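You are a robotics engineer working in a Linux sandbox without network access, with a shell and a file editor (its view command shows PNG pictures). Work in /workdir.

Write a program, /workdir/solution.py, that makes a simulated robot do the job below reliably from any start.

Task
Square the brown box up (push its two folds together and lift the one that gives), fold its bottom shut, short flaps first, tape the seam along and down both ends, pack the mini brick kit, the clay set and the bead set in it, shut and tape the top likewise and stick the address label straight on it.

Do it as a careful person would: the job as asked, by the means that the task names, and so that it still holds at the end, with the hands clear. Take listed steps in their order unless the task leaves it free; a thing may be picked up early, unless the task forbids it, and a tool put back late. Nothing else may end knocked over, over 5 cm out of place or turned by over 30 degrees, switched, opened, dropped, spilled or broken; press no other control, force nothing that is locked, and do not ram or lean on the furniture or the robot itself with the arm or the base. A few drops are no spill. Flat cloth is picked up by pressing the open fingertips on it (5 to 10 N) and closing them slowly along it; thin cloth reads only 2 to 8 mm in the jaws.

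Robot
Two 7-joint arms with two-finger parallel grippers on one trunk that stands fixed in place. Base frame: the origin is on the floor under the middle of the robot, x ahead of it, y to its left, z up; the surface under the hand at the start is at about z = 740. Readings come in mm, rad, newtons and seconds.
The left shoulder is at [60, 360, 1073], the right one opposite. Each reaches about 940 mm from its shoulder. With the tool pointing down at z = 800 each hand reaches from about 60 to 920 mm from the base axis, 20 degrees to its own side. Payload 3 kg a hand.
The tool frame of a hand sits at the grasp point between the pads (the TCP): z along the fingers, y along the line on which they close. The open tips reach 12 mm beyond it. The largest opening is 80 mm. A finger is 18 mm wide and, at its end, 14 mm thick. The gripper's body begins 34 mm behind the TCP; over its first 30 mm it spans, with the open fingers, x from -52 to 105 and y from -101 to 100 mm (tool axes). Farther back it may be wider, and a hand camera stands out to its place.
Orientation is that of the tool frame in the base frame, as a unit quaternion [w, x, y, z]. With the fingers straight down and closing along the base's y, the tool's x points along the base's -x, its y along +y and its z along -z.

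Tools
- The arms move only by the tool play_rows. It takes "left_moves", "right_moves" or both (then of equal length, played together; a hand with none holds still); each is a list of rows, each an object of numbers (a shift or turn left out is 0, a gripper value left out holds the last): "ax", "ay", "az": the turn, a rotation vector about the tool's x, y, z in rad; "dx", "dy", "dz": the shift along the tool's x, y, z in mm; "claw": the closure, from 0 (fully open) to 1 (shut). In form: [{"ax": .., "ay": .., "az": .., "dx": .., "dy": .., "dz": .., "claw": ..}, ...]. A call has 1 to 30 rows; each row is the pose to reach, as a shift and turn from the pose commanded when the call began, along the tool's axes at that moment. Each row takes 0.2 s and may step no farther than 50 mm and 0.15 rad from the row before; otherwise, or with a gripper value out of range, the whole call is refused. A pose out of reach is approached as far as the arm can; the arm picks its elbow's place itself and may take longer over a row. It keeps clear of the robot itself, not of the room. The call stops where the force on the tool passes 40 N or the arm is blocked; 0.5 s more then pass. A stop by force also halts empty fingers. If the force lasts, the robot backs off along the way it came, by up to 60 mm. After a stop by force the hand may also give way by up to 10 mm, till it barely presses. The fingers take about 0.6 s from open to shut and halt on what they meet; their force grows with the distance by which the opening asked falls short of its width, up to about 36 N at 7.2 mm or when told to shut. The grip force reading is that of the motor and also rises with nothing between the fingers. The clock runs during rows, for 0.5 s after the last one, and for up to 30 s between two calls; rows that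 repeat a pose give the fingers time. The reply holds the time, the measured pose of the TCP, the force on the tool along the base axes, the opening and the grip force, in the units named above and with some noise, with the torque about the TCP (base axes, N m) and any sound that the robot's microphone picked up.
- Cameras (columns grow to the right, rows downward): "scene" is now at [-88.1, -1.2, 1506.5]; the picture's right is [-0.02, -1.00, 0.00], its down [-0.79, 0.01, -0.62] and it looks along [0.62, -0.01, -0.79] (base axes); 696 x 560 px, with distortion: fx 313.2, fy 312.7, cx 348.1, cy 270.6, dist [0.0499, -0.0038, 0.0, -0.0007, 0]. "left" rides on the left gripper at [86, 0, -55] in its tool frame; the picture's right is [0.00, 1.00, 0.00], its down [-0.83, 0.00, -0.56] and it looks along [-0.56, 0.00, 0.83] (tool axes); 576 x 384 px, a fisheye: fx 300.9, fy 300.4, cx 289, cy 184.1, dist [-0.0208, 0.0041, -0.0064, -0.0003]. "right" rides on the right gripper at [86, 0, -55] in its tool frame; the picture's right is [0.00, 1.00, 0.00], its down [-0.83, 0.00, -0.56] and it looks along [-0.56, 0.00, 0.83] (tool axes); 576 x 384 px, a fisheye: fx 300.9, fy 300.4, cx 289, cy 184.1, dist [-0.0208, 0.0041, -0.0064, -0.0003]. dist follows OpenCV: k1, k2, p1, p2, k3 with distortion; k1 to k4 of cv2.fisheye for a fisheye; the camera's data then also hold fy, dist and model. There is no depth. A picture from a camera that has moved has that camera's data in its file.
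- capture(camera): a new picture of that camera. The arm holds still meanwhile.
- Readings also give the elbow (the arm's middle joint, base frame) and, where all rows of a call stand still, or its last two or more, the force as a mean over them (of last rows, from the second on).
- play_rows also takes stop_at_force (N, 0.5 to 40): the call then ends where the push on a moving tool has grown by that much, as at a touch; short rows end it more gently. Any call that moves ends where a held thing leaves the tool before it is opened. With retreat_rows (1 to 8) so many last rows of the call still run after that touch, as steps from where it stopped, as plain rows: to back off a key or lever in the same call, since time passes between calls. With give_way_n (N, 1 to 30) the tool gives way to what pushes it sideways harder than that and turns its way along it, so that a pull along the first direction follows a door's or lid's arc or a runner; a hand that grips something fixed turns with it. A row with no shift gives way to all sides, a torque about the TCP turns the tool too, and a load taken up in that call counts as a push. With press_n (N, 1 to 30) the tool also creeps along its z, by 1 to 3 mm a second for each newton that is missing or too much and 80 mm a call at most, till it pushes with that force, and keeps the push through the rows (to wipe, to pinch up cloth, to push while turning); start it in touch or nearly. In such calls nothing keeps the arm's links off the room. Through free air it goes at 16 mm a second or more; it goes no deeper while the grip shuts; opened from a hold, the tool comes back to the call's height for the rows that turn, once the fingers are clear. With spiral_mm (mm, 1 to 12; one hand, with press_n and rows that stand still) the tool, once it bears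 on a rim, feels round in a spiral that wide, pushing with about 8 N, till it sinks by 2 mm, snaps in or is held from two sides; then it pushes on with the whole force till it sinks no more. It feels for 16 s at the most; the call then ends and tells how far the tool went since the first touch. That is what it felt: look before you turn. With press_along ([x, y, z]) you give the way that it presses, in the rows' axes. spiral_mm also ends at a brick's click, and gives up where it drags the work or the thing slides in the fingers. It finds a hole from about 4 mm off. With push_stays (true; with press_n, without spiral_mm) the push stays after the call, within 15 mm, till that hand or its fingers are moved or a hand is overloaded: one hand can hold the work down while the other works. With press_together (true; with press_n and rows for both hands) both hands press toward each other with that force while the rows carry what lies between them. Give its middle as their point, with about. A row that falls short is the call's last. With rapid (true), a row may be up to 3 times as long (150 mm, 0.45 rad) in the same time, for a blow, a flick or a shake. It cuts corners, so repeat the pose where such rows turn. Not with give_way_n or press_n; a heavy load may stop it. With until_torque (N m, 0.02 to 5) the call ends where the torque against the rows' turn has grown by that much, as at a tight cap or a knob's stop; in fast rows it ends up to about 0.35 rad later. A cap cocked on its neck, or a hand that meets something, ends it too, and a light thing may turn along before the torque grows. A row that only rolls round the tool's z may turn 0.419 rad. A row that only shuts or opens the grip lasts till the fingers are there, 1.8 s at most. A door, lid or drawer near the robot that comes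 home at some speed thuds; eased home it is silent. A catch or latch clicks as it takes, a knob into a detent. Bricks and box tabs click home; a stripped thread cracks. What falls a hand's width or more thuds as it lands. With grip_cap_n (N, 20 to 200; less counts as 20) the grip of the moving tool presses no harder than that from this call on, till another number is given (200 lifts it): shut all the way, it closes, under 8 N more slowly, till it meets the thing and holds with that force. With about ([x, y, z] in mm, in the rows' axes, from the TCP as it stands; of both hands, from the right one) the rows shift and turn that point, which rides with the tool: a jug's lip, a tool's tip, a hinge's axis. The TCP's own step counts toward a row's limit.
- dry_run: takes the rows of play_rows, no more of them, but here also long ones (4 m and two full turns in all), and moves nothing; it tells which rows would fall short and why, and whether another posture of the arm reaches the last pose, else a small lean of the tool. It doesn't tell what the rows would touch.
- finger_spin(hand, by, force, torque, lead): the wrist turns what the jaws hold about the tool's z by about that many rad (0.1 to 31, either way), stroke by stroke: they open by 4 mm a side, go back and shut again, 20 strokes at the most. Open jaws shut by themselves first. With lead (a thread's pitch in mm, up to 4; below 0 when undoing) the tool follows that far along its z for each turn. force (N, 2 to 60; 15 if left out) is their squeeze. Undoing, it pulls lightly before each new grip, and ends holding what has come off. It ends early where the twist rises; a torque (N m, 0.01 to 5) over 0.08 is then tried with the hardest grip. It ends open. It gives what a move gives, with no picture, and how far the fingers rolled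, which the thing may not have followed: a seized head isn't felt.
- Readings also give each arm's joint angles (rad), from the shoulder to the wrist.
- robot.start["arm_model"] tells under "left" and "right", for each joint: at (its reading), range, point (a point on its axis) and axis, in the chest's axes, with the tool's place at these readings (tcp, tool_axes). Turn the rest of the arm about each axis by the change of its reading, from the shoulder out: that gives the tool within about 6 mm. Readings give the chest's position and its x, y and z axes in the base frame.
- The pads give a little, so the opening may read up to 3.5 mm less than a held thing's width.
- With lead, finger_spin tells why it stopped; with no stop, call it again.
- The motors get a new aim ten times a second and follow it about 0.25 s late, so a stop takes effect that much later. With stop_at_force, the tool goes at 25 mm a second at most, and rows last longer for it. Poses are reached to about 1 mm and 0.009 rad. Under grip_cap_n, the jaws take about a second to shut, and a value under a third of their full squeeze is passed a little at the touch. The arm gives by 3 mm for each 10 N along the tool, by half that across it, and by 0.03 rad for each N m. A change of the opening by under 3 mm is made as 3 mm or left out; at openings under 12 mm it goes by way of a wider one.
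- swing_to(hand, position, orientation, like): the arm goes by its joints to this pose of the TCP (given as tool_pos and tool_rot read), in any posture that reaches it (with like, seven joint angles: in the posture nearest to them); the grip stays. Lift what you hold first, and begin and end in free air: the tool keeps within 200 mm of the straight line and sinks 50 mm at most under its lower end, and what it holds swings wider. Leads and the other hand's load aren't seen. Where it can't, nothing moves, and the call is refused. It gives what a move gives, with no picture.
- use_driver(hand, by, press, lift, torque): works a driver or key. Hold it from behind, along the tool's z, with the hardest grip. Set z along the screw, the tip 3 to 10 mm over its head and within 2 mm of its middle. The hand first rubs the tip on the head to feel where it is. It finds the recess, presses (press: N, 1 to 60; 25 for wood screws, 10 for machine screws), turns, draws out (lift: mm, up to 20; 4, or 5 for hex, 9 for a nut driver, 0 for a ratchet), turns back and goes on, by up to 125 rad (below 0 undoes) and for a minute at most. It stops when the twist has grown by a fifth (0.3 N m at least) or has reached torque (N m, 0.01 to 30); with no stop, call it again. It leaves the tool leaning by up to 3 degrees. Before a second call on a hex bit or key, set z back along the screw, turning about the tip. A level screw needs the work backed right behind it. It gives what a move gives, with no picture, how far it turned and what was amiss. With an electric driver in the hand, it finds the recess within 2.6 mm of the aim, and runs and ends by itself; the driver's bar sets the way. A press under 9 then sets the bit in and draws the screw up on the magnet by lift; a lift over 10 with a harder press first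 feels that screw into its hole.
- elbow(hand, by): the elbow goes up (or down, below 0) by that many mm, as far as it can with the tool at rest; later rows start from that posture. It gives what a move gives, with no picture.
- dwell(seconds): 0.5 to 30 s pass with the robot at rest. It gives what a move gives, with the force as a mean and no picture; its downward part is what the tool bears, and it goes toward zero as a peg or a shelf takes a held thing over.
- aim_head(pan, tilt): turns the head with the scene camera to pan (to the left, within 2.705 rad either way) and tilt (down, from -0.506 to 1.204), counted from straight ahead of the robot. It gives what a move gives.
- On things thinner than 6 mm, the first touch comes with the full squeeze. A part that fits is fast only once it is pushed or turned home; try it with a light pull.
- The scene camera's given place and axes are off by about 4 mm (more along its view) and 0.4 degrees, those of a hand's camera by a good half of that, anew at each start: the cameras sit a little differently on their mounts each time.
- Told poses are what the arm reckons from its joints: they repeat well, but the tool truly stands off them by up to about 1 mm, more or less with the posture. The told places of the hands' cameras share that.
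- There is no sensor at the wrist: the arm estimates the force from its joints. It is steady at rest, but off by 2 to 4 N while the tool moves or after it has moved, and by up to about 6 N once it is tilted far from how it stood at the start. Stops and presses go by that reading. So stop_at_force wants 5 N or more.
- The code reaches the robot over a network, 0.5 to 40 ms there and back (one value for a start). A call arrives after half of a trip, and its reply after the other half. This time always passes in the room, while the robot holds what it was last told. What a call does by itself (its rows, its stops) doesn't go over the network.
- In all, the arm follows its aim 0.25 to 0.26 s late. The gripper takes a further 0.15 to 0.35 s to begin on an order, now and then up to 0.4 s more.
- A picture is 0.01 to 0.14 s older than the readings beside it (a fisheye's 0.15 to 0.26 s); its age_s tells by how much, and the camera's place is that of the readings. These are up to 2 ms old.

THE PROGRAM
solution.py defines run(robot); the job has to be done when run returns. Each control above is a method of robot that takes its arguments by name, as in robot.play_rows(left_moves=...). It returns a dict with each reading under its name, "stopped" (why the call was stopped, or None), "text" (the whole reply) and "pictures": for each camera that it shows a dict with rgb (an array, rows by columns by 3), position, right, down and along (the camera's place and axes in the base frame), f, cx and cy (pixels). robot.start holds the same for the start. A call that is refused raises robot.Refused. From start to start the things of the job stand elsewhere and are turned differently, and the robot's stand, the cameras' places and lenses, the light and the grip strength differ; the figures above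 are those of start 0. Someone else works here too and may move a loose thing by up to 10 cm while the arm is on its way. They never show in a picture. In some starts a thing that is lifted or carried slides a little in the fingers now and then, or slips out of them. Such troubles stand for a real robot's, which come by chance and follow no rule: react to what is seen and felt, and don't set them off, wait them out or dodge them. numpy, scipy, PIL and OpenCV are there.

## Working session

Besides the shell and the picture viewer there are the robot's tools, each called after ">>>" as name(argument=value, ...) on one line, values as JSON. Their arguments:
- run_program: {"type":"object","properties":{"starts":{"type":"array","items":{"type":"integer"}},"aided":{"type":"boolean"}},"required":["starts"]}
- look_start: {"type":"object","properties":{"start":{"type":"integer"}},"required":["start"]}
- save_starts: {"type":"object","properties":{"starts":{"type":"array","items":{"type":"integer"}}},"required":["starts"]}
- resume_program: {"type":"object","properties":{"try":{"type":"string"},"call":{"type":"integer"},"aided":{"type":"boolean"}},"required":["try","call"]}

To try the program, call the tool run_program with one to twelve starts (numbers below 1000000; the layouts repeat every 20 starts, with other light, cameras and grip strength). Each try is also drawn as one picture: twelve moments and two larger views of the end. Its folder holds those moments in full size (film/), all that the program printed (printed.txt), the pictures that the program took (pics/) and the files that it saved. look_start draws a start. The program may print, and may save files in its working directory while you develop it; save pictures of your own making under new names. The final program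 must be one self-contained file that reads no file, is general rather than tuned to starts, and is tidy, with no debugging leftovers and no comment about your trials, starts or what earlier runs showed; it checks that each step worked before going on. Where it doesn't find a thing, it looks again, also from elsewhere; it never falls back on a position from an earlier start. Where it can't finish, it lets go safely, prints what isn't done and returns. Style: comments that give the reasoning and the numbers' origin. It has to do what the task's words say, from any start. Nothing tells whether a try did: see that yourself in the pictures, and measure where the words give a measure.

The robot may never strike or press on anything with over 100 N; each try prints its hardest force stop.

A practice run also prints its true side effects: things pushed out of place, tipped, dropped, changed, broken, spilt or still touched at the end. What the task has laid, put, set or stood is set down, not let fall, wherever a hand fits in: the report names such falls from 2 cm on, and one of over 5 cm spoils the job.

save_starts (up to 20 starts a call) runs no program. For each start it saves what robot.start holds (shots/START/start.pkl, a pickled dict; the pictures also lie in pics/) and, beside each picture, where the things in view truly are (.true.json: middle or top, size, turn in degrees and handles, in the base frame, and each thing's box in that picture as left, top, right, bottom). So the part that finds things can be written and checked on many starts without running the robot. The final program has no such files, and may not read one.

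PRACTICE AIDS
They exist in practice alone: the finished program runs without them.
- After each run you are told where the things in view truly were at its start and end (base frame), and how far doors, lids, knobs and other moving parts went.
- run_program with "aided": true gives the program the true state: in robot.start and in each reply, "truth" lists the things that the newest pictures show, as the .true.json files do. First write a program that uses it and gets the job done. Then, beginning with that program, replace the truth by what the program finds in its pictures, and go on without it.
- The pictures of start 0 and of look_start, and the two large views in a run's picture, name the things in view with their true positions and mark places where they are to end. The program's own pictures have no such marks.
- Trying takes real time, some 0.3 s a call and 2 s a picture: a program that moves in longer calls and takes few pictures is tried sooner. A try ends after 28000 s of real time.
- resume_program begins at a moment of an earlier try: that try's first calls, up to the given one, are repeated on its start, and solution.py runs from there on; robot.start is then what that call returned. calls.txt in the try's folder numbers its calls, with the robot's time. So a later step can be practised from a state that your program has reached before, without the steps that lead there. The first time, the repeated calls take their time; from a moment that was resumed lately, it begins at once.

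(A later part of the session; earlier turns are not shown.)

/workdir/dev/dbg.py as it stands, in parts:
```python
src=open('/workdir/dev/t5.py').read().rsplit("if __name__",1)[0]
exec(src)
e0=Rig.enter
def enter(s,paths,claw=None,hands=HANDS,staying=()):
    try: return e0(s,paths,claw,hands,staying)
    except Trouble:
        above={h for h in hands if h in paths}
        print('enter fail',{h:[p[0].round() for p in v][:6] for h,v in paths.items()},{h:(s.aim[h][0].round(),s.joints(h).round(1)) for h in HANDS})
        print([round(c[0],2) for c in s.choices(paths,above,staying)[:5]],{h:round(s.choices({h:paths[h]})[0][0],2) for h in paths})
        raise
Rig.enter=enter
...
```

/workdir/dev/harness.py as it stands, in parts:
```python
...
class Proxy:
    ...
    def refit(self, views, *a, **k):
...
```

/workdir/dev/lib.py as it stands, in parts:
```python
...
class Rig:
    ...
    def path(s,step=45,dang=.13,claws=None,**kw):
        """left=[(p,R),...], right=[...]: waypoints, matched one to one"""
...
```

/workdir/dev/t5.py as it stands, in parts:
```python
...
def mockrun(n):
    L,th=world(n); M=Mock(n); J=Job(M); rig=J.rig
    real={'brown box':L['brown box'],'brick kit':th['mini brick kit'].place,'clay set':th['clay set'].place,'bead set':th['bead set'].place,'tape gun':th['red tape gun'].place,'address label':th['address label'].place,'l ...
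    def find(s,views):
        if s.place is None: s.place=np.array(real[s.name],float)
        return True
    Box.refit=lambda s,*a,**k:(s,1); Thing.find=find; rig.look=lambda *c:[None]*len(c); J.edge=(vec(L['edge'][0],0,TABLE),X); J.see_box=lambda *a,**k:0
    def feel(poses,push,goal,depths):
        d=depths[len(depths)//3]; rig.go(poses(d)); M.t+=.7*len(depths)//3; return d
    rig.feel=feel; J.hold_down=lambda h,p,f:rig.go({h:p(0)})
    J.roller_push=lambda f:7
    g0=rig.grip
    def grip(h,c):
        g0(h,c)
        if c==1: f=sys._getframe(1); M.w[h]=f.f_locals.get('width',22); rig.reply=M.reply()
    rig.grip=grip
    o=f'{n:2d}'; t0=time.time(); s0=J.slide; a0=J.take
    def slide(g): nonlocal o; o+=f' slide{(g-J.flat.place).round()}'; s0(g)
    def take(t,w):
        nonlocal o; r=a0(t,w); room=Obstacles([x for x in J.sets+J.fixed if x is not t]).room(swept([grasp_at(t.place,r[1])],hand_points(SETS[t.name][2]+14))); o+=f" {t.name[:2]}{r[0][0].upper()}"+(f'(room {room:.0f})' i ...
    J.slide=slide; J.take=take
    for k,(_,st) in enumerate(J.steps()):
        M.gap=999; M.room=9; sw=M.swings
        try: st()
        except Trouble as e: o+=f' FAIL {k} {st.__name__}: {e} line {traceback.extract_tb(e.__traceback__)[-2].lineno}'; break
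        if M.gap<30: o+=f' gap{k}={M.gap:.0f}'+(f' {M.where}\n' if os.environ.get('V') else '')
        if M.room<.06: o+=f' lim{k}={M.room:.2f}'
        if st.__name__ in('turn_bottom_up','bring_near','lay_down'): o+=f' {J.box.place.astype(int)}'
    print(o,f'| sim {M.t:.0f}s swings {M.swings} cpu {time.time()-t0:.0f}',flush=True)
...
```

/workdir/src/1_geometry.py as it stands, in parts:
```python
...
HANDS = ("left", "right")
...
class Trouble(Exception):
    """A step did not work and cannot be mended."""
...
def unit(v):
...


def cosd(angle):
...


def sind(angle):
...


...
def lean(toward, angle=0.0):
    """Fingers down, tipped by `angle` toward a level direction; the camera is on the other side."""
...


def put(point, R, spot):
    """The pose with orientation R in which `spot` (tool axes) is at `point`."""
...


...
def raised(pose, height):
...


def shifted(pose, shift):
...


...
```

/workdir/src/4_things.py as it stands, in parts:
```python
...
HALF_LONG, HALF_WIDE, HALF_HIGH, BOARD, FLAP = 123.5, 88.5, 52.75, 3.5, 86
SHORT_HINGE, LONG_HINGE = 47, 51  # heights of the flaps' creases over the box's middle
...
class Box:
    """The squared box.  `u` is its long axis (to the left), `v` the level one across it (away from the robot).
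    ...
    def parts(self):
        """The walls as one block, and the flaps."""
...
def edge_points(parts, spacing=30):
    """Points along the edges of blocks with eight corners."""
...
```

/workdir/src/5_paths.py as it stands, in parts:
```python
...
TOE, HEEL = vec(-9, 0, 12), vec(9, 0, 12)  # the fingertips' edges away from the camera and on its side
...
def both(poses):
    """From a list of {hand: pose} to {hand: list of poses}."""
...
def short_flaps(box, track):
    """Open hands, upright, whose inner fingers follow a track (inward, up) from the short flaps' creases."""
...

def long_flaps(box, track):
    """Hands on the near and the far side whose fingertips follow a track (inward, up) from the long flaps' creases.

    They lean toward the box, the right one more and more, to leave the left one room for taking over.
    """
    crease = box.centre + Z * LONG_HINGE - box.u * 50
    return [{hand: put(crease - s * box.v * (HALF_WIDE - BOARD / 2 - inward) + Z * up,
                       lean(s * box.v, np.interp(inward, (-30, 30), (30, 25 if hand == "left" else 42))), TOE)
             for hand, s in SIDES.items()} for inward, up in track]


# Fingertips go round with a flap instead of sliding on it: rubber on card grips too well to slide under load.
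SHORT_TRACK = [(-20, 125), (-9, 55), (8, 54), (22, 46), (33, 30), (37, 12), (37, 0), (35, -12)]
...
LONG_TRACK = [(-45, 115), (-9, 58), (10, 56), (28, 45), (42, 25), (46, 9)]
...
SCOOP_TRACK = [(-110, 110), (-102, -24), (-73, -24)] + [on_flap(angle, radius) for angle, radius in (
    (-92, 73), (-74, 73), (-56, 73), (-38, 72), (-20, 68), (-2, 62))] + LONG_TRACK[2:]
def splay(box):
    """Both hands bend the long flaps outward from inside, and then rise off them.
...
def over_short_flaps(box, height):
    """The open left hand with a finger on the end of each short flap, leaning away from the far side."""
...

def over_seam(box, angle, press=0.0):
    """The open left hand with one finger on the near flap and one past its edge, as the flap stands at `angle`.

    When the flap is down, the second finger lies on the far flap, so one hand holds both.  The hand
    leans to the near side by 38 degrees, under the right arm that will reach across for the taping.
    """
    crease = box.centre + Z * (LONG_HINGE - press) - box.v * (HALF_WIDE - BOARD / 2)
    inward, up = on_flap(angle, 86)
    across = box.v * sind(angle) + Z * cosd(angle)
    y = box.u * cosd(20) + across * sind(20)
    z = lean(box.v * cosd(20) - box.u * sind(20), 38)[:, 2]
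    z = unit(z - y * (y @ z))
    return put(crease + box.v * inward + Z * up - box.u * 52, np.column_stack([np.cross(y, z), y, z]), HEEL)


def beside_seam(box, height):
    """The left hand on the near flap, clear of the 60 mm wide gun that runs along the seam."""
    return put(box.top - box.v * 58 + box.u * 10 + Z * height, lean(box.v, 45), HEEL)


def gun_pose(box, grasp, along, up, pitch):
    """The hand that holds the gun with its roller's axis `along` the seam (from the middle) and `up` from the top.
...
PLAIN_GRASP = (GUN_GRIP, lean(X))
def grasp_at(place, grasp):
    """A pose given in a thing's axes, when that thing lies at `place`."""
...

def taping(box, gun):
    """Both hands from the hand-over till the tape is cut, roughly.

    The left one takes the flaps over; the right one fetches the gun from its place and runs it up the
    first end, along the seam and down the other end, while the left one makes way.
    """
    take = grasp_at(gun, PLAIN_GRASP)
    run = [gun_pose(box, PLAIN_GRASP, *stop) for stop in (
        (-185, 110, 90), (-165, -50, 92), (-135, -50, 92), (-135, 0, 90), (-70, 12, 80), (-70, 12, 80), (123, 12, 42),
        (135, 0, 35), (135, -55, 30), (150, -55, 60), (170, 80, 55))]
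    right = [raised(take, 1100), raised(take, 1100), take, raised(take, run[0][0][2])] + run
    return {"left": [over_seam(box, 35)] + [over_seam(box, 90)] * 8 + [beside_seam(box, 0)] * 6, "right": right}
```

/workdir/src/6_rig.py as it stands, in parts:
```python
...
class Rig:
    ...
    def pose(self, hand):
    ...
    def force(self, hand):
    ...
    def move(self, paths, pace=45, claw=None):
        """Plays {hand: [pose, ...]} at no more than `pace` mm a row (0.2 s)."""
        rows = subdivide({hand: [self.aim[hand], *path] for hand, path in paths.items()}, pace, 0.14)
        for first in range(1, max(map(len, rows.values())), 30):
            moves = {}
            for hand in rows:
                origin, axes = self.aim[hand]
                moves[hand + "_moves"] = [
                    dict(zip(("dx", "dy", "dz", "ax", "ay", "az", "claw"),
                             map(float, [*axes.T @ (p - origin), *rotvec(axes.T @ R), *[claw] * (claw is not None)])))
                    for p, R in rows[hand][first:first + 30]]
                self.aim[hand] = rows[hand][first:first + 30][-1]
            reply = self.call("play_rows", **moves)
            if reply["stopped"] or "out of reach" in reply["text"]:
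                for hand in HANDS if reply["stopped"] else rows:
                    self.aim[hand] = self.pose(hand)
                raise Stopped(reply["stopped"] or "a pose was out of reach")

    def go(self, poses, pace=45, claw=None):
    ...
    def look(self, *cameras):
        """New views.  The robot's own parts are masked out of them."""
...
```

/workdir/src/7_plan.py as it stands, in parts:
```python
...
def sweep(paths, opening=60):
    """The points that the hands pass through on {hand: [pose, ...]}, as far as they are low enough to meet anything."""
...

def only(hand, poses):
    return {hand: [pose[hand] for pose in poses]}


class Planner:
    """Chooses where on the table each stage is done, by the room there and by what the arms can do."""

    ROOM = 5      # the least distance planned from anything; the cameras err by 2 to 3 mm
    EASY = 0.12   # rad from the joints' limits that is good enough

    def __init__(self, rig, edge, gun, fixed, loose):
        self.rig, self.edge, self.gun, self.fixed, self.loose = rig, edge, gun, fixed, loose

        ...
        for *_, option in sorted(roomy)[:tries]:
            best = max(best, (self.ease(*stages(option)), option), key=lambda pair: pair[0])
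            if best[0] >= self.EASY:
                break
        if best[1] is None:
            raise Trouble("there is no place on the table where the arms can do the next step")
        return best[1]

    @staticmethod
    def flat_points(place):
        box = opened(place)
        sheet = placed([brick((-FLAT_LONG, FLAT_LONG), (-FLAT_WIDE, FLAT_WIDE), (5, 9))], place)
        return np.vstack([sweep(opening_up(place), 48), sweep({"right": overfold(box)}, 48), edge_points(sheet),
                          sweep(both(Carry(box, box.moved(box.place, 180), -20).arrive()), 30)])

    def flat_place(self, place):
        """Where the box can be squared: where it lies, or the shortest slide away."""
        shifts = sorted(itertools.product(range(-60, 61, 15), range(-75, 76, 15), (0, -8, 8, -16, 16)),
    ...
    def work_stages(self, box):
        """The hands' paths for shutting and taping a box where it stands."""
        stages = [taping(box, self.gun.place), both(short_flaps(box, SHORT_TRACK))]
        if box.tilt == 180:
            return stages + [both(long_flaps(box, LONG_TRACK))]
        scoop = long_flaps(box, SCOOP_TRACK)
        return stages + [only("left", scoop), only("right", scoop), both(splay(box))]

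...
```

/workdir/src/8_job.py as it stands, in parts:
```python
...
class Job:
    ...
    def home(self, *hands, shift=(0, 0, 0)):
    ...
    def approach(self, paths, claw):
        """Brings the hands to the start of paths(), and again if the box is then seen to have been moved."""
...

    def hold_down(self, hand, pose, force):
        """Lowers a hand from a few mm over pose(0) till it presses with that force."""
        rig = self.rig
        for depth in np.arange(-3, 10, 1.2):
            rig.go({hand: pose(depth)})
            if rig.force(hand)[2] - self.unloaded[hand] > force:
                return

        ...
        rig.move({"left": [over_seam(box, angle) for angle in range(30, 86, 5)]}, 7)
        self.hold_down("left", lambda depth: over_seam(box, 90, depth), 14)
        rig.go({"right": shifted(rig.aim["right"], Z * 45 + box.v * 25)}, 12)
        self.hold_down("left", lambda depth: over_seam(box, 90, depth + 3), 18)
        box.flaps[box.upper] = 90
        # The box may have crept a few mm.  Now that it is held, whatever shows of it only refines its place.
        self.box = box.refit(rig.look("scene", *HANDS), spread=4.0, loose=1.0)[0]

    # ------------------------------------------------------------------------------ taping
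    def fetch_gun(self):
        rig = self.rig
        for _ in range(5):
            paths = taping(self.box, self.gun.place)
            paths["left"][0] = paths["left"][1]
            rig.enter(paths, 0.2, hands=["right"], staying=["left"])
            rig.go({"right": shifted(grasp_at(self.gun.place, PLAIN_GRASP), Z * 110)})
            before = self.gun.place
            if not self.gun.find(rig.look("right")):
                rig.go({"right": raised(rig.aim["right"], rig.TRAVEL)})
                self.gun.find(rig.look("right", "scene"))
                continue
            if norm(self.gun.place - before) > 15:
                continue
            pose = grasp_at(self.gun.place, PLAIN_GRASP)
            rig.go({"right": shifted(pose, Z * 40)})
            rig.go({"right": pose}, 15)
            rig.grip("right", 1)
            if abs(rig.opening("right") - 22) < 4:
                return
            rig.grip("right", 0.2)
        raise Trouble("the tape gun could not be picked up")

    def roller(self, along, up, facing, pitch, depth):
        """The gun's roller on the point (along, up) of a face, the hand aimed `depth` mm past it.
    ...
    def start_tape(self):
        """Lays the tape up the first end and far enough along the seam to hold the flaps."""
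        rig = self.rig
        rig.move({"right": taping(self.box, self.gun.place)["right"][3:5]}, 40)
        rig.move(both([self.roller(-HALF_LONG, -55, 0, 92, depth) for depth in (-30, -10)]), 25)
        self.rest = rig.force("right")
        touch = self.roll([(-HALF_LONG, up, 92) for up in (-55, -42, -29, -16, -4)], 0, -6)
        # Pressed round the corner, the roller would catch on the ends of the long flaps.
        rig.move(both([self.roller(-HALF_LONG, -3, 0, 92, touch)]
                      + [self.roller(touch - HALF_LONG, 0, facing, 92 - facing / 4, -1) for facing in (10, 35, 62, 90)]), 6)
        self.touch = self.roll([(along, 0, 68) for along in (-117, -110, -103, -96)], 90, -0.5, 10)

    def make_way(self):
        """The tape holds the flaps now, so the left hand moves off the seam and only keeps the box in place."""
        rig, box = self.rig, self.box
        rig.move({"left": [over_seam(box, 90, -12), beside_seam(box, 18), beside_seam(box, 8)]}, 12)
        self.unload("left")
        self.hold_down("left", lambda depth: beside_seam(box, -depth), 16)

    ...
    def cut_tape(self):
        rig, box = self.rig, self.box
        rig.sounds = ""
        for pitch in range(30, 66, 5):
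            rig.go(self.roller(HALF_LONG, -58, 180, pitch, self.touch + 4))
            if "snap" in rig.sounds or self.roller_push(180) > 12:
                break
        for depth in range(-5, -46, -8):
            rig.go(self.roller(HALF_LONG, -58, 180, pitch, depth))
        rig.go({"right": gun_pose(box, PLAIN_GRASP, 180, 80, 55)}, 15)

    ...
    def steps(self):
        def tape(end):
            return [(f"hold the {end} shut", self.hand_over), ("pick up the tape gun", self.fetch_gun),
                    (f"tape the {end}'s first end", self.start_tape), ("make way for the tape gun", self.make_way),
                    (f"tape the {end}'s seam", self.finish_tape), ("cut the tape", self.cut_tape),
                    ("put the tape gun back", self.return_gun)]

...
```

```bash
cd /workdir; python - <<'E'
p='src/5_paths.py'; s=open(p).read()
a=s.index('def long_flaps'); b=s.index('# Fingertips go round')
s=s[:a]+'''def far_flap(box, track):
    """The right hand, whose fingertips follow a track (inward, up) from the far long flap's crease.

    It leans away more and more, which leaves the left hand room to come down on the seam.
    """
    crease = box.centre + Z * LONG_HINGE + box.v * (HALF_WIDE - BOARD / 2) - box.u * 55
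    return [put(crease - box.v * inward + Z * up, lean(-box.v, np.interp(inward, (-30, 30), (30, 42))), TOE)
            for inward, up in track]


'''+s[b:]
a=s.index('def over_seam'); b=s.index('def beside_seam')
s=s[:a]+'''def near_flap(box, angle, press=0.0):
    """The open left hand with one finger on the near long flap and one past its edge, as the flap stands at `angle`.

    When the flap is down, the second finger lies on the far flap, so one hand holds both.  The hand
    leans to the near side by 38 degrees, under the right arm that will reach across for the taping.
    """
    crease = box.centre + Z * (LONG_HINGE - press) - box.v * (HALF_WIDE - BOARD / 2) - box.u * 52
    across, normal = box.v * sind(angle) + Z * cosd(angle), Z * sind(angle) - box.v * cosd(angle)
    y = box.u * cosd(20) + across * sind(20)
    z = lean(box.v * cosd(20) - box.u * sind(20), 38)[:, 2]
    z = unit(z - y * (y @ z))
    x = np.cross(y, z)
    radius = np.interp(angle, (-108, -30, 0, 45, 90), (96, 86, 80, 84, 93))  # the first finger stays 12 mm inside the edge
    return put(crease + across * radius + normal * (BOARD / 2 + 9 * abs(x @ normal)), np.column_stack([x, y, z]), 12 * Z)


def near_way(box):
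    """The left hand's way to the near flap, standing or splayed, and round with it till it is nearly down."""
    if box.tilt == 180:
        poses = [near_flap(box, angle) for angle in (-8, 12, 34, 52, 52, 64, 75, 85)]
        return [shifted(poses[0], Z * 50 - box.v * 25)] + poses
    poses = [near_flap(box, angle) for angle in (-108, *range(-90, 76, 15), 85)]
    return [shifted(poses[0], Z * 135 - box.v * 35), shifted(poses[0], -box.v * 30)] + poses


def far_way(box):
    """Both hands while the right one folds the far flap.

    The empty box would slide away, so the left hand folds the near flap half-way meanwhile.  On the
    packed one it holds the short flaps down instead.
    """
    if box.tilt == 180:
        return {"left": near_way(box)[:len(LONG_TRACK)], "right": far_flap(box, LONG_TRACK)}
    right = far_flap(box, SCOOP_TRACK[:1] + SCOOP_TRACK)
    return {"left": [over_short_flaps(box, 55)] + [over_short_flaps(box, 0)] * (len(right) - 1), "right": right}


'''+s[b:]
a=s.index('def taping')
s=s[:a]+'''def taping(box, gun, lead=()):
    """Both hands till the tape is cut, roughly.

    The left one follows `lead` and holds the flaps; the right one fetches the gun from its place and runs
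    it up the first end, along the seam and down the other end, while the left one makes way.
    """
    take = grasp_at(gun, PLAIN_GRASP)
    run = [gun_pose(box, PLAIN_GRASP, *stop) for stop in (
        (-185, 110, 90), (-165, -55, 92), (-135, -55, 92), (-135, 0, 90), (-96, 12, 68), (-96, 12, 68), (123, 12, 40),
        (135, -10, 25), (135, -58, 25), (145, -58, 55), (180, 80, 55))]
    right = [raised(take, 1100)] * (len(lead) + 1) + [take, raised(take, run[0][0][2])] + run
    return {"left": [*lead] + [near_flap(box, 90)] * 8 + [beside_seam(box, 0)] * 6, "right": right}
'''
open(p,'w').write(s)

p='src/7_plan.py'; s=open(p).read()
a=s.index('        stages = [taping'); b=s.index('    @staticmethod\n    def carry_points')
s=s[:a]+'''        stages = [taping(box, self.gun.place, near_way(box)), far_way(box), both(short_flaps(box, SHORT_TRACK))]
        return stages + [both(splay(box))] * (box.tilt == 0)

    def work_points(self, box):
        tape, *others = self.work_stages(box)
        splayed = Box(box.place, box.tilt, [0] * 6 + [-90 * (box.tilt == 0)] * 2).parts()
        return np.vstack([sweep({"left": tape["left"], "right": tape["right"][-11:]}), *map(sweep, others),
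                          edge_points(splayed[:1] + splayed[5:])])

'''+s[b:]
a=s.index('def only('); b=s.index('class Planner'); s=s[:a]+s[b:]
open(p,'w').write(s)

p='src/8_job.py'; s=open(p).read()
a=s.index('    def hold_down'); b=s.index('    # ------------------------------------------------------------------------------ taping')
s=s[:a]+'''    def hold_down(self, hand, pose, force, first=-3.0):
        """Lowers a hand toward pose(0) till it presses with that force.  It has to get there, within 5 mm."""
        rig, depth = self.rig, first
        while depth < 12:
            rig.go({hand: pose(depth)})
            missing = force - (rig.force(hand)[2] - self.unloaded[hand])
            if missing < 1.5:
                break
            depth += np.clip(0.25 * missing, 1, 2.5)  # the arm gives by about 0.25 mm a newton
        if abs(rig.pose(hand)[0][2] - pose(0)[0][2]) > 5:
            raise Trouble("the flaps do not lie flat")
        return depth

    def unload(self, *hands):
        """Notes what the hands' force readings are in free air."""
        self.unloaded.update({hand: self.rig.force(hand)[2] for hand in hands})

    def press_far_flap(self):
        self.hold_down("right", lambda depth: far_flap(self.box, [(46, 2 - depth)])[0], 16)

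    def fold_bottom_long_flaps(self):
        rig = self.rig
        self.home("right")
        rig.enter(taping(self.box, self.gun.place, near_way(self.box)), 0, hands=["left"])
        self.approach(lambda: far_way(self.box), {"left": 0, "right": 0.7})
        way = far_way(self.box)
        rig.move({hand: path[:2] for hand, path in way.items()}, 25)
        self.unload(*HANDS)
        rig.move({hand: path[2:] for hand, path in way.items()}, 6)
        self.press_far_flap()
        self.take_over(near_way(self.box)[len(LONG_TRACK):])

    def fold_top_long_flaps(self):
        rig = self.rig
        self.approach(lambda: far_way(self.box), {"left": 0, "right": 0.7})
        box, way = self.box, far_way(self.box)
        rig.go({"left": way["left"][1]}, 8)
        rig.move({"right": way["right"][:3]}, 30)
        self.unload("right")
        rig.move({"right": way["right"][3:]}, 8)
        self.press_far_flap()
        rig.go({"left": over_short_flaps(box, 110)}, 20)
        way = near_way(box)
        rig.enter(taping(box, self.gun.place, way), 0, hands=["left"])
        rig.move({"left": way[:2]}, 30)
        self.unload("left")
        self.take_over(way[2:])

    def take_over(self, way):
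        """The left hand brings the near flap down and takes the far one over from the right hand."""
        rig, box = self.rig, self.box
        rig.move({"left": way}, 8)
        depth = self.hold_down("left", lambda depth: near_flap(box, 90, depth), 15)
        rig.go({"right": shifted(rig.aim["right"], Z * 45 + box.v * 25)}, 12)
        self.hold_down("left", lambda depth: near_flap(box, 90, depth), 19, depth)
        box.flaps[box.upper] = 90
        # The box may have crept a few mm.  Now that it is held, whatever shows of it only refines its place.
        self.box = box.refit(rig.look("scene", *HANDS), spread=4.0, loose=1.0)[0]

'''+s[b:]
s=s.replace('''            paths = taping(self.box, self.gun.place)
            paths["left"][0] = paths["left"][1]
            rig.enter(paths, 0.2,''','''            rig.enter(taping(self.box, self.gun.place), 0.2,''')
s=s.replace('["right"][3:5]}, 40)','["right"][2:4]}, 40)')
s=s.replace('''[over_seam(box, 90, -12), beside_seam(box, 18), beside_seam(box, 8)]''','''[shifted(rig.aim["left"], Z * 16), beside_seam(box, 18), beside_seam(box, 8)]''')
s=s.replace('''            return [(f"hold the {end} shut", self.hand_over), ("pick up''','''            return [("pick up''')
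s=s.replace('''        for depth in range(-5, -46, -8):
            rig.go(self.roller(HALF_LONG, -58, 180, pitch, depth))
        rig.go({"right": gun_pose(box, PLAIN_GRASP, 180, 80, 55)}, 15)''','''        rig.go(self.roller(HALF_LONG, -58, 180, pitch, -40), 12)
        rig.go({"right": gun_pose(box, PLAIN_GRASP, 180, 80, 55)}, 30)''')
open(p,'w').write(s)

p='src/6_rig.py'; s=open(p).read()
s=s.replace('''        """Plays {hand: [pose, ...]} at no more than `pace` mm a row (0.2 s)."""
''','''        """Plays {hand: [pose, ...]} at no more than `pace` mm a row (0.2 s).  `claw` may differ by hand."""
        claws = claw if isinstance(claw, dict) else dict.fromkeys(HANDS, claw)
''').replace('''                origin, axes = self.aim[hand]
''','''                (origin, axes), claw = self.aim[hand], claws[hand]
''')
open(p,'w').write(s)
p='dev/t5.py'; s=open(p).read()
s=s.replace("J.hold_down=lambda h,p,f:rig.go({h:p(0)})","J.hold_down=lambda h,p,f,first=0:rig.go({h:p(0)})")
open(p,'w').write(s)
E
grep -n "over_seam\|only(\|long_flaps(" src/*.py; cd dev; V=1 OMP_NUM_THREADS=1 python dbg.py "[7,0]" | cut -c1-400
```

```text
src/8_job.py:324:    def fold_bottom_long_flaps(self):
src/8_job.py:336:    def fold_top_long_flaps(self):
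enter fail {'left': [array([ 279., -159., 1065.]), array([ 303., -168., 1015.]), array([ 331., -179., 1016.]), array([ 362., -190., 1007.]), array([ 384., -197.,  990.]), array([ 384., -197.,  990.])], 'right': [array([ 439., -614., 1100.]), array([ 439., -614., 1100.]), array([ 439., -614., 1100.]), array([ 439., -614., 1100.]), array([ 439., -614., 1100.]), array([ 439., -614., 1100.])]} {'left'
[np.float64(-1.24), np.float64(-1.24), np.float64(-1.24), np.float64(-1.24), np.float64(-1.24)] {'left': np.float64(0.13), 'right': np.float64(0.48)}
 7 [ 430 -160   68] FAIL 6 fold_bottom_long_flaps: the arms find no posture for the next step line 5 | sim 98s swings 6 cpu 23
enter fail {'left': [array([ 279., -159., 1065.]), array([ 303., -168., 1015.]), array([ 331., -179., 1016.]), array([ 362., -190., 1007.]), array([ 384., -197.,  990.]), array([ 384., -197.,  990.])], 'right': [array([ 442., -616., 1100.]), array([ 442., -616., 1100.]), array([ 442., -616., 1100.]), array([ 442., -616., 1100.]), array([ 442., -616., 1100.]), array([ 442., -616., 1100.])]} {'left'
[np.float64(-1.19), np.float64(-1.19), np.float64(-1.19), np.float64(-1.19), np.float64(-1.19)] {'left': np.float64(0.13), 'right': np.float64(0.48)}
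 0 [ 430 -160   68] FAIL 6 fold_bottom_long_flaps: the arms find no posture for the next step line 5 | sim 98s swings 6 cpu 22
```

```bash
cd /workdir; ls; ls src dev; wc -l src/*; cat src/1_geometry* src/2_arms*
```

```text
dev
log.txt
m.png
m2.png
pics
runs
shots
solution.py
src
start0
dev:
base0.py
build.py
cal.py
col.py
core.py
crop.py
dbg.py
e1.py
e10.py
e11.py
e2.py
e3.py
e4.py
e5.py
e6.py
e7.py
e8.py
e9.py
harness.py
kin.py
kin2.py
lay.py
layouts.pkl
lg.sh
lib.py
log.txt
maps.py
mk.sh
mock.py
mont.py
ortho.py
replay.py
show.sh
study.py
study2.py
study3.py
survey.py
t1.py
t2.py
t3.py
t4.py
t5.py
t6.py
t7.py
tools.py
x1.py
x2.py

src:
1_geometry.py
2_arms.py
3_vision.py
4_things.py
5_paths.py
6_rig.py
7_plan.py
8_job.py
  116 src/1_geometry.py
  108 src/2_arms.py
  159 src/3_vision.py
  211 src/4_things.py
  249 src/5_paths.py
  177 src/6_rig.py
  135 src/7_plan.py
  484 src/8_job.py
 1639 total
"""Square, close, tape, pack and label a cardboard box with two arms.

Lengths are mm, angles degrees (joints rad), forces N, all in the base frame.  A pose is a pair
(position, rotation matrix).  A place is (x, y, yaw) on the table.
"""
import itertools
import math

import cv2
import numpy as np
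from scipy.spatial.distance import cdist
from scipy.spatial.transform import Rotation

X, Y, Z = np.eye(3)
HANDS = ("left", "right")
TABLE = 740.0


class Trouble(Exception):
    """A step did not work and cannot be mended."""


# ---------------------------------------------------------------------------------- geometry
def vec(*parts):
    return np.array(parts, float)


def norm(v):
    return float(np.linalg.norm(v))


def unit(v):
    return np.asarray(v, float) / norm(v)


def cosd(angle):
    return math.cos(math.radians(angle))


def sind(angle):
    return math.sin(math.radians(angle))


def wrap(angle, period=360):
    return (angle + period / 2) % period - period / 2


def heading(yaw):
    return vec(cosd(yaw), sind(yaw), 0)


def yaw_of(v):
    return math.degrees(math.atan2(v[1], v[0]))


def turn(axis, angle):
    return Rotation.from_rotvec(unit(axis) * math.radians(angle)).as_matrix()


def rotvec(R):
    return Rotation.from_matrix(R).as_rotvec()


def lean(toward, angle=0.0):
    """Fingers down, tipped by `angle` toward a level direction; the camera is on the other side."""
    z = toward * sind(angle) - Z * cosd(angle)
    x = -toward * cosd(angle) - Z * sind(angle)
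    return np.column_stack([x, np.cross(z, x), z])


def put(point, R, spot):
    """The pose with orientation R in which `spot` (tool axes) is at `point`."""
    return point - R @ spot, R


def blend(a, b, share):
    return (a[0] + (b[0] - a[0]) * share,
            a[1] @ Rotation.from_rotvec(rotvec(a[1].T @ b[1]) * share).as_matrix())


def subdivide(paths, shift, swing):
    """Cuts the hands' paths into the same number of steps of at most `shift` mm and `swing` rad."""
    out = {hand: [path[0]] for hand, path in paths.items()}
    for ends in zip(*(zip(path, path[1:]) for path in paths.values())):
        n = max(1, math.ceil(max(max(norm(b[0] - a[0]) / shift, norm(rotvec(a[1].T @ b[1])) / swing)
                                 for a, b in ends) - 1e-6))
        for hand, (a, b) in zip(paths, ends):
            out[hand] += [blend(a, b, (k + 1) / n) for k in range(n)]
    return out


def raised(pose, height):
    return vec(pose[0][0], pose[0][1], max(pose[0][2], height)), pose[1]


def shifted(pose, shift):
    return pose[0] + shift, pose[1]


def brick(xs, ys, zs):
    """The corners of an axis-parallel block."""
    return np.array(list(itertools.product(xs, ys, zs)), float)


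def drum(x, y, radius, zs):
    """Corners that stand for an upright cylinder."""
    return np.array([(x + radius * cosd(a), y + radius * sind(a), z)
                     for a in range(0, 360, 15) for z in zs])


def placed(parts, place):
    """Parts given about a point on the table, moved to `place`."""
    R = turn(Z, place[2])
    return [part @ R.T + (place[0], place[1], TABLE) for part in parts]


# ---------------------------------------------------------------------------------- the arms
# Balls (x, y, z, radius; tool axes) that wrap the gripper's body, camera and wrist.
HAND_BALLS = np.array([(0, 70, -70, 38), (0, -70, -70, 38), (0, 0, -70, 46), (90, 0, -65, 22),
                       (0, 0, -125, 55), (0, 0, -175, 58), (0, 0, -235, 55)], float)


class Arm:
    """One arm's kinematics, for many postures at once.

    The robot follows rows with the least joint motion, so where a path takes the joints depends on
    the posture it starts from.  Playing the path here first shows which postures stay off the limits.
    """

    def __init__(self, start, hand):
        model = start["arm_model"][hand]
        chest, origin = np.array(start["chest axes"]).T, np.array(start["chest position"])
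        self.zero = np.array(model["at"])
        self.low, self.high = np.array(model["range"]).T
        self.points = np.array(model["point"]) @ chest.T + origin
        self.axes = np.array([unit(a) for a in model["axis"]]) @ chest.T
        self.tcp = chest @ model["tcp"] + origin
        self.tool = Rotation.from_matrix(chest @ np.array(model["tool_axes"]).T).as_matrix()
        self.cross = np.array([np.cross(np.eye(3), a) for a in self.axes])

    def forward(self, q):
        """TCP, tool axes, joint points and joint axes of the postures q."""
        angle = (q - self.zero)[..., None, None]
        turns = np.eye(3) + np.sin(angle) * self.cross + (1 - np.cos(angle)) * (self.cross @ self.cross)
        R = turns[:, 0]
        points, axes = [np.broadcast_to(self.points[0], (len(q), 3))], [R @ self.axes[0]]
        for j in range(1, 7):
            points.append(points[-1] + R @ (self.points[j] - self.points[j - 1]))
            axes.append(R @ self.axes[j])
            R = R @ turns[:, j]
        tcp = points[-1] + R @ (self.tcp - self.points[6])
        return tcp, R @ self.tool, np.stack(points, 1), np.stack(axes, 1)

    def approach(self, q, pose, damping=1e-4):
        """One least-motion step toward a pose; also the miss (m or rad) before that step."""
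        tcp, R, points, axes = self.forward(q)
        miss = np.c_[(pose[0] - tcp) / 1000, rotvec(pose[1] @ R.transpose(0, 2, 1))]
        jacobian_t = np.concatenate([np.cross(axes, tcp[:, None] - points) / 1000, axes], 2)
        gram = jacobian_t.transpose(0, 2, 1) @ jacobian_t + damping * np.eye(6)
        step = (jacobian_t @ np.linalg.solve(gram, miss[..., None]))[..., 0]
        step *= np.minimum(1, 0.5 / (np.abs(step).max(1, keepdims=True) + 1e-9))
        return np.clip(q + step, self.low, self.high), np.abs(miss).max(1)

    def postures(self, pose, tries=90):
        """A spread of the postures that reach a pose."""
        q = self.low + (self.high - self.low) * np.random.default_rng(0).uniform(0.1, 0.9, (tries, 7))
        for k in range(28):
            q, miss = self.approach(q, pose, 1e-2 if k < 18 else 1e-5)
        return q[miss < 1e-3]

    def follow(self, q, poses):
        """Plays a path of short steps from the postures q.  Gives each one's ease and its postures along the way.

        Ease is the least distance (rad) to a joint limit; it is cut where joints race (near a
        singularity), where the elbow hangs low over the table and where the path is not reached.
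        """
        ease, trail = np.full(len(q), 0.5), []
        for pose in poses:
            before = q
            for _ in range(2):
                q, miss = self.approach(q, pose)
            room = np.minimum(q - self.low, self.high - q)
            room[:, 3] = np.minimum(room[:, 3], q[:, 3] - 0.4)  # the arm is straight at 0.47
            ease = np.minimum.reduce([ease, room.min(1), 0.75 - 1.5 * np.abs(q - before).max(1),
                                      1 - 50 * miss, (self.forward(q)[2][:, 3, 2] - 1000) / 200])
            trail.append(q)
        return ease, np.array(trail)

    def balls(self, q):
        """Centres (one row of them for each posture) and radii of balls that wrap the arm."""
        tcp, R, points, axes = self.forward(q)
        shoulder, elbow, wrist = points[:, 1], points[:, 3], points[:, 5]
        back = axes[:, 4] * np.sign(((elbow - wrist) * axes[:, 4]).sum(1, keepdims=True))
        links = [shoulder - Z * 110, shoulder - Z * 220, wrist + back * 300, wrist + back * 210]
        links += [shoulder + (points[:, 2] - shoulder) * share for share in (0.35, 0.7)]
        for side in (1, -1):  # the joints' housings stand out along their axes
            links += [shoulder + side * 60 * axes[:, 1], elbow + side * 58 * axes[:, 3],
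                      wrist + side * 35 * axes[:, 5], wrist + back * 105 + side * 35 * axes[:, 5]]
        hand = tcp[:, None] + np.einsum("nij,kj->nki", R, HAND_BALLS[:, :3])
        return np.concatenate([np.stack(links, 1), hand], 1), np.r_[[63] * len(links), HAND_BALLS[:, 3]]


def gaps(left, right):
    """The least distance between the arms for each pair of postures; centres are by (step, posture, ball)."""
    least = np.inf
    for a, b in zip(left[0], right[0]):
        spans = cdist(a.reshape(-1, 3), b.reshape(-1, 3)).reshape(*a.shape[:2], *b.shape[:2])
        least = np.minimum(least, (spans - left[1][:, None, None] - right[1]).min((1, 3)))
    return least


def hand_points(opening):
    """Points (tool axes) that cover the fingers, the gripper's body, its camera and the wrist."""
    inner = opening / 2
    ring = np.array([(cosd(a), sind(a), 0) for a in range(0, 360, 30)])
    return np.vstack([
        brick((-9, 9), (-inner - 14, -inner, inner, inner + 14), (12, -5)),
        brick((-10, 10), (-inner - 25, inner + 25), (-25,)),
        brick((-25, 25), np.linspace(-101, 101, 7), (-37, -70, -105)),
        brick((-52,), (-16, 16), (-45, -85)),
        brick((50, 75, 105), (-12, 12), (-50, -80)),
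        ring * 70 - Z * 130, ring * 62 - Z * 200, ring * 62 - Z * 270])
```

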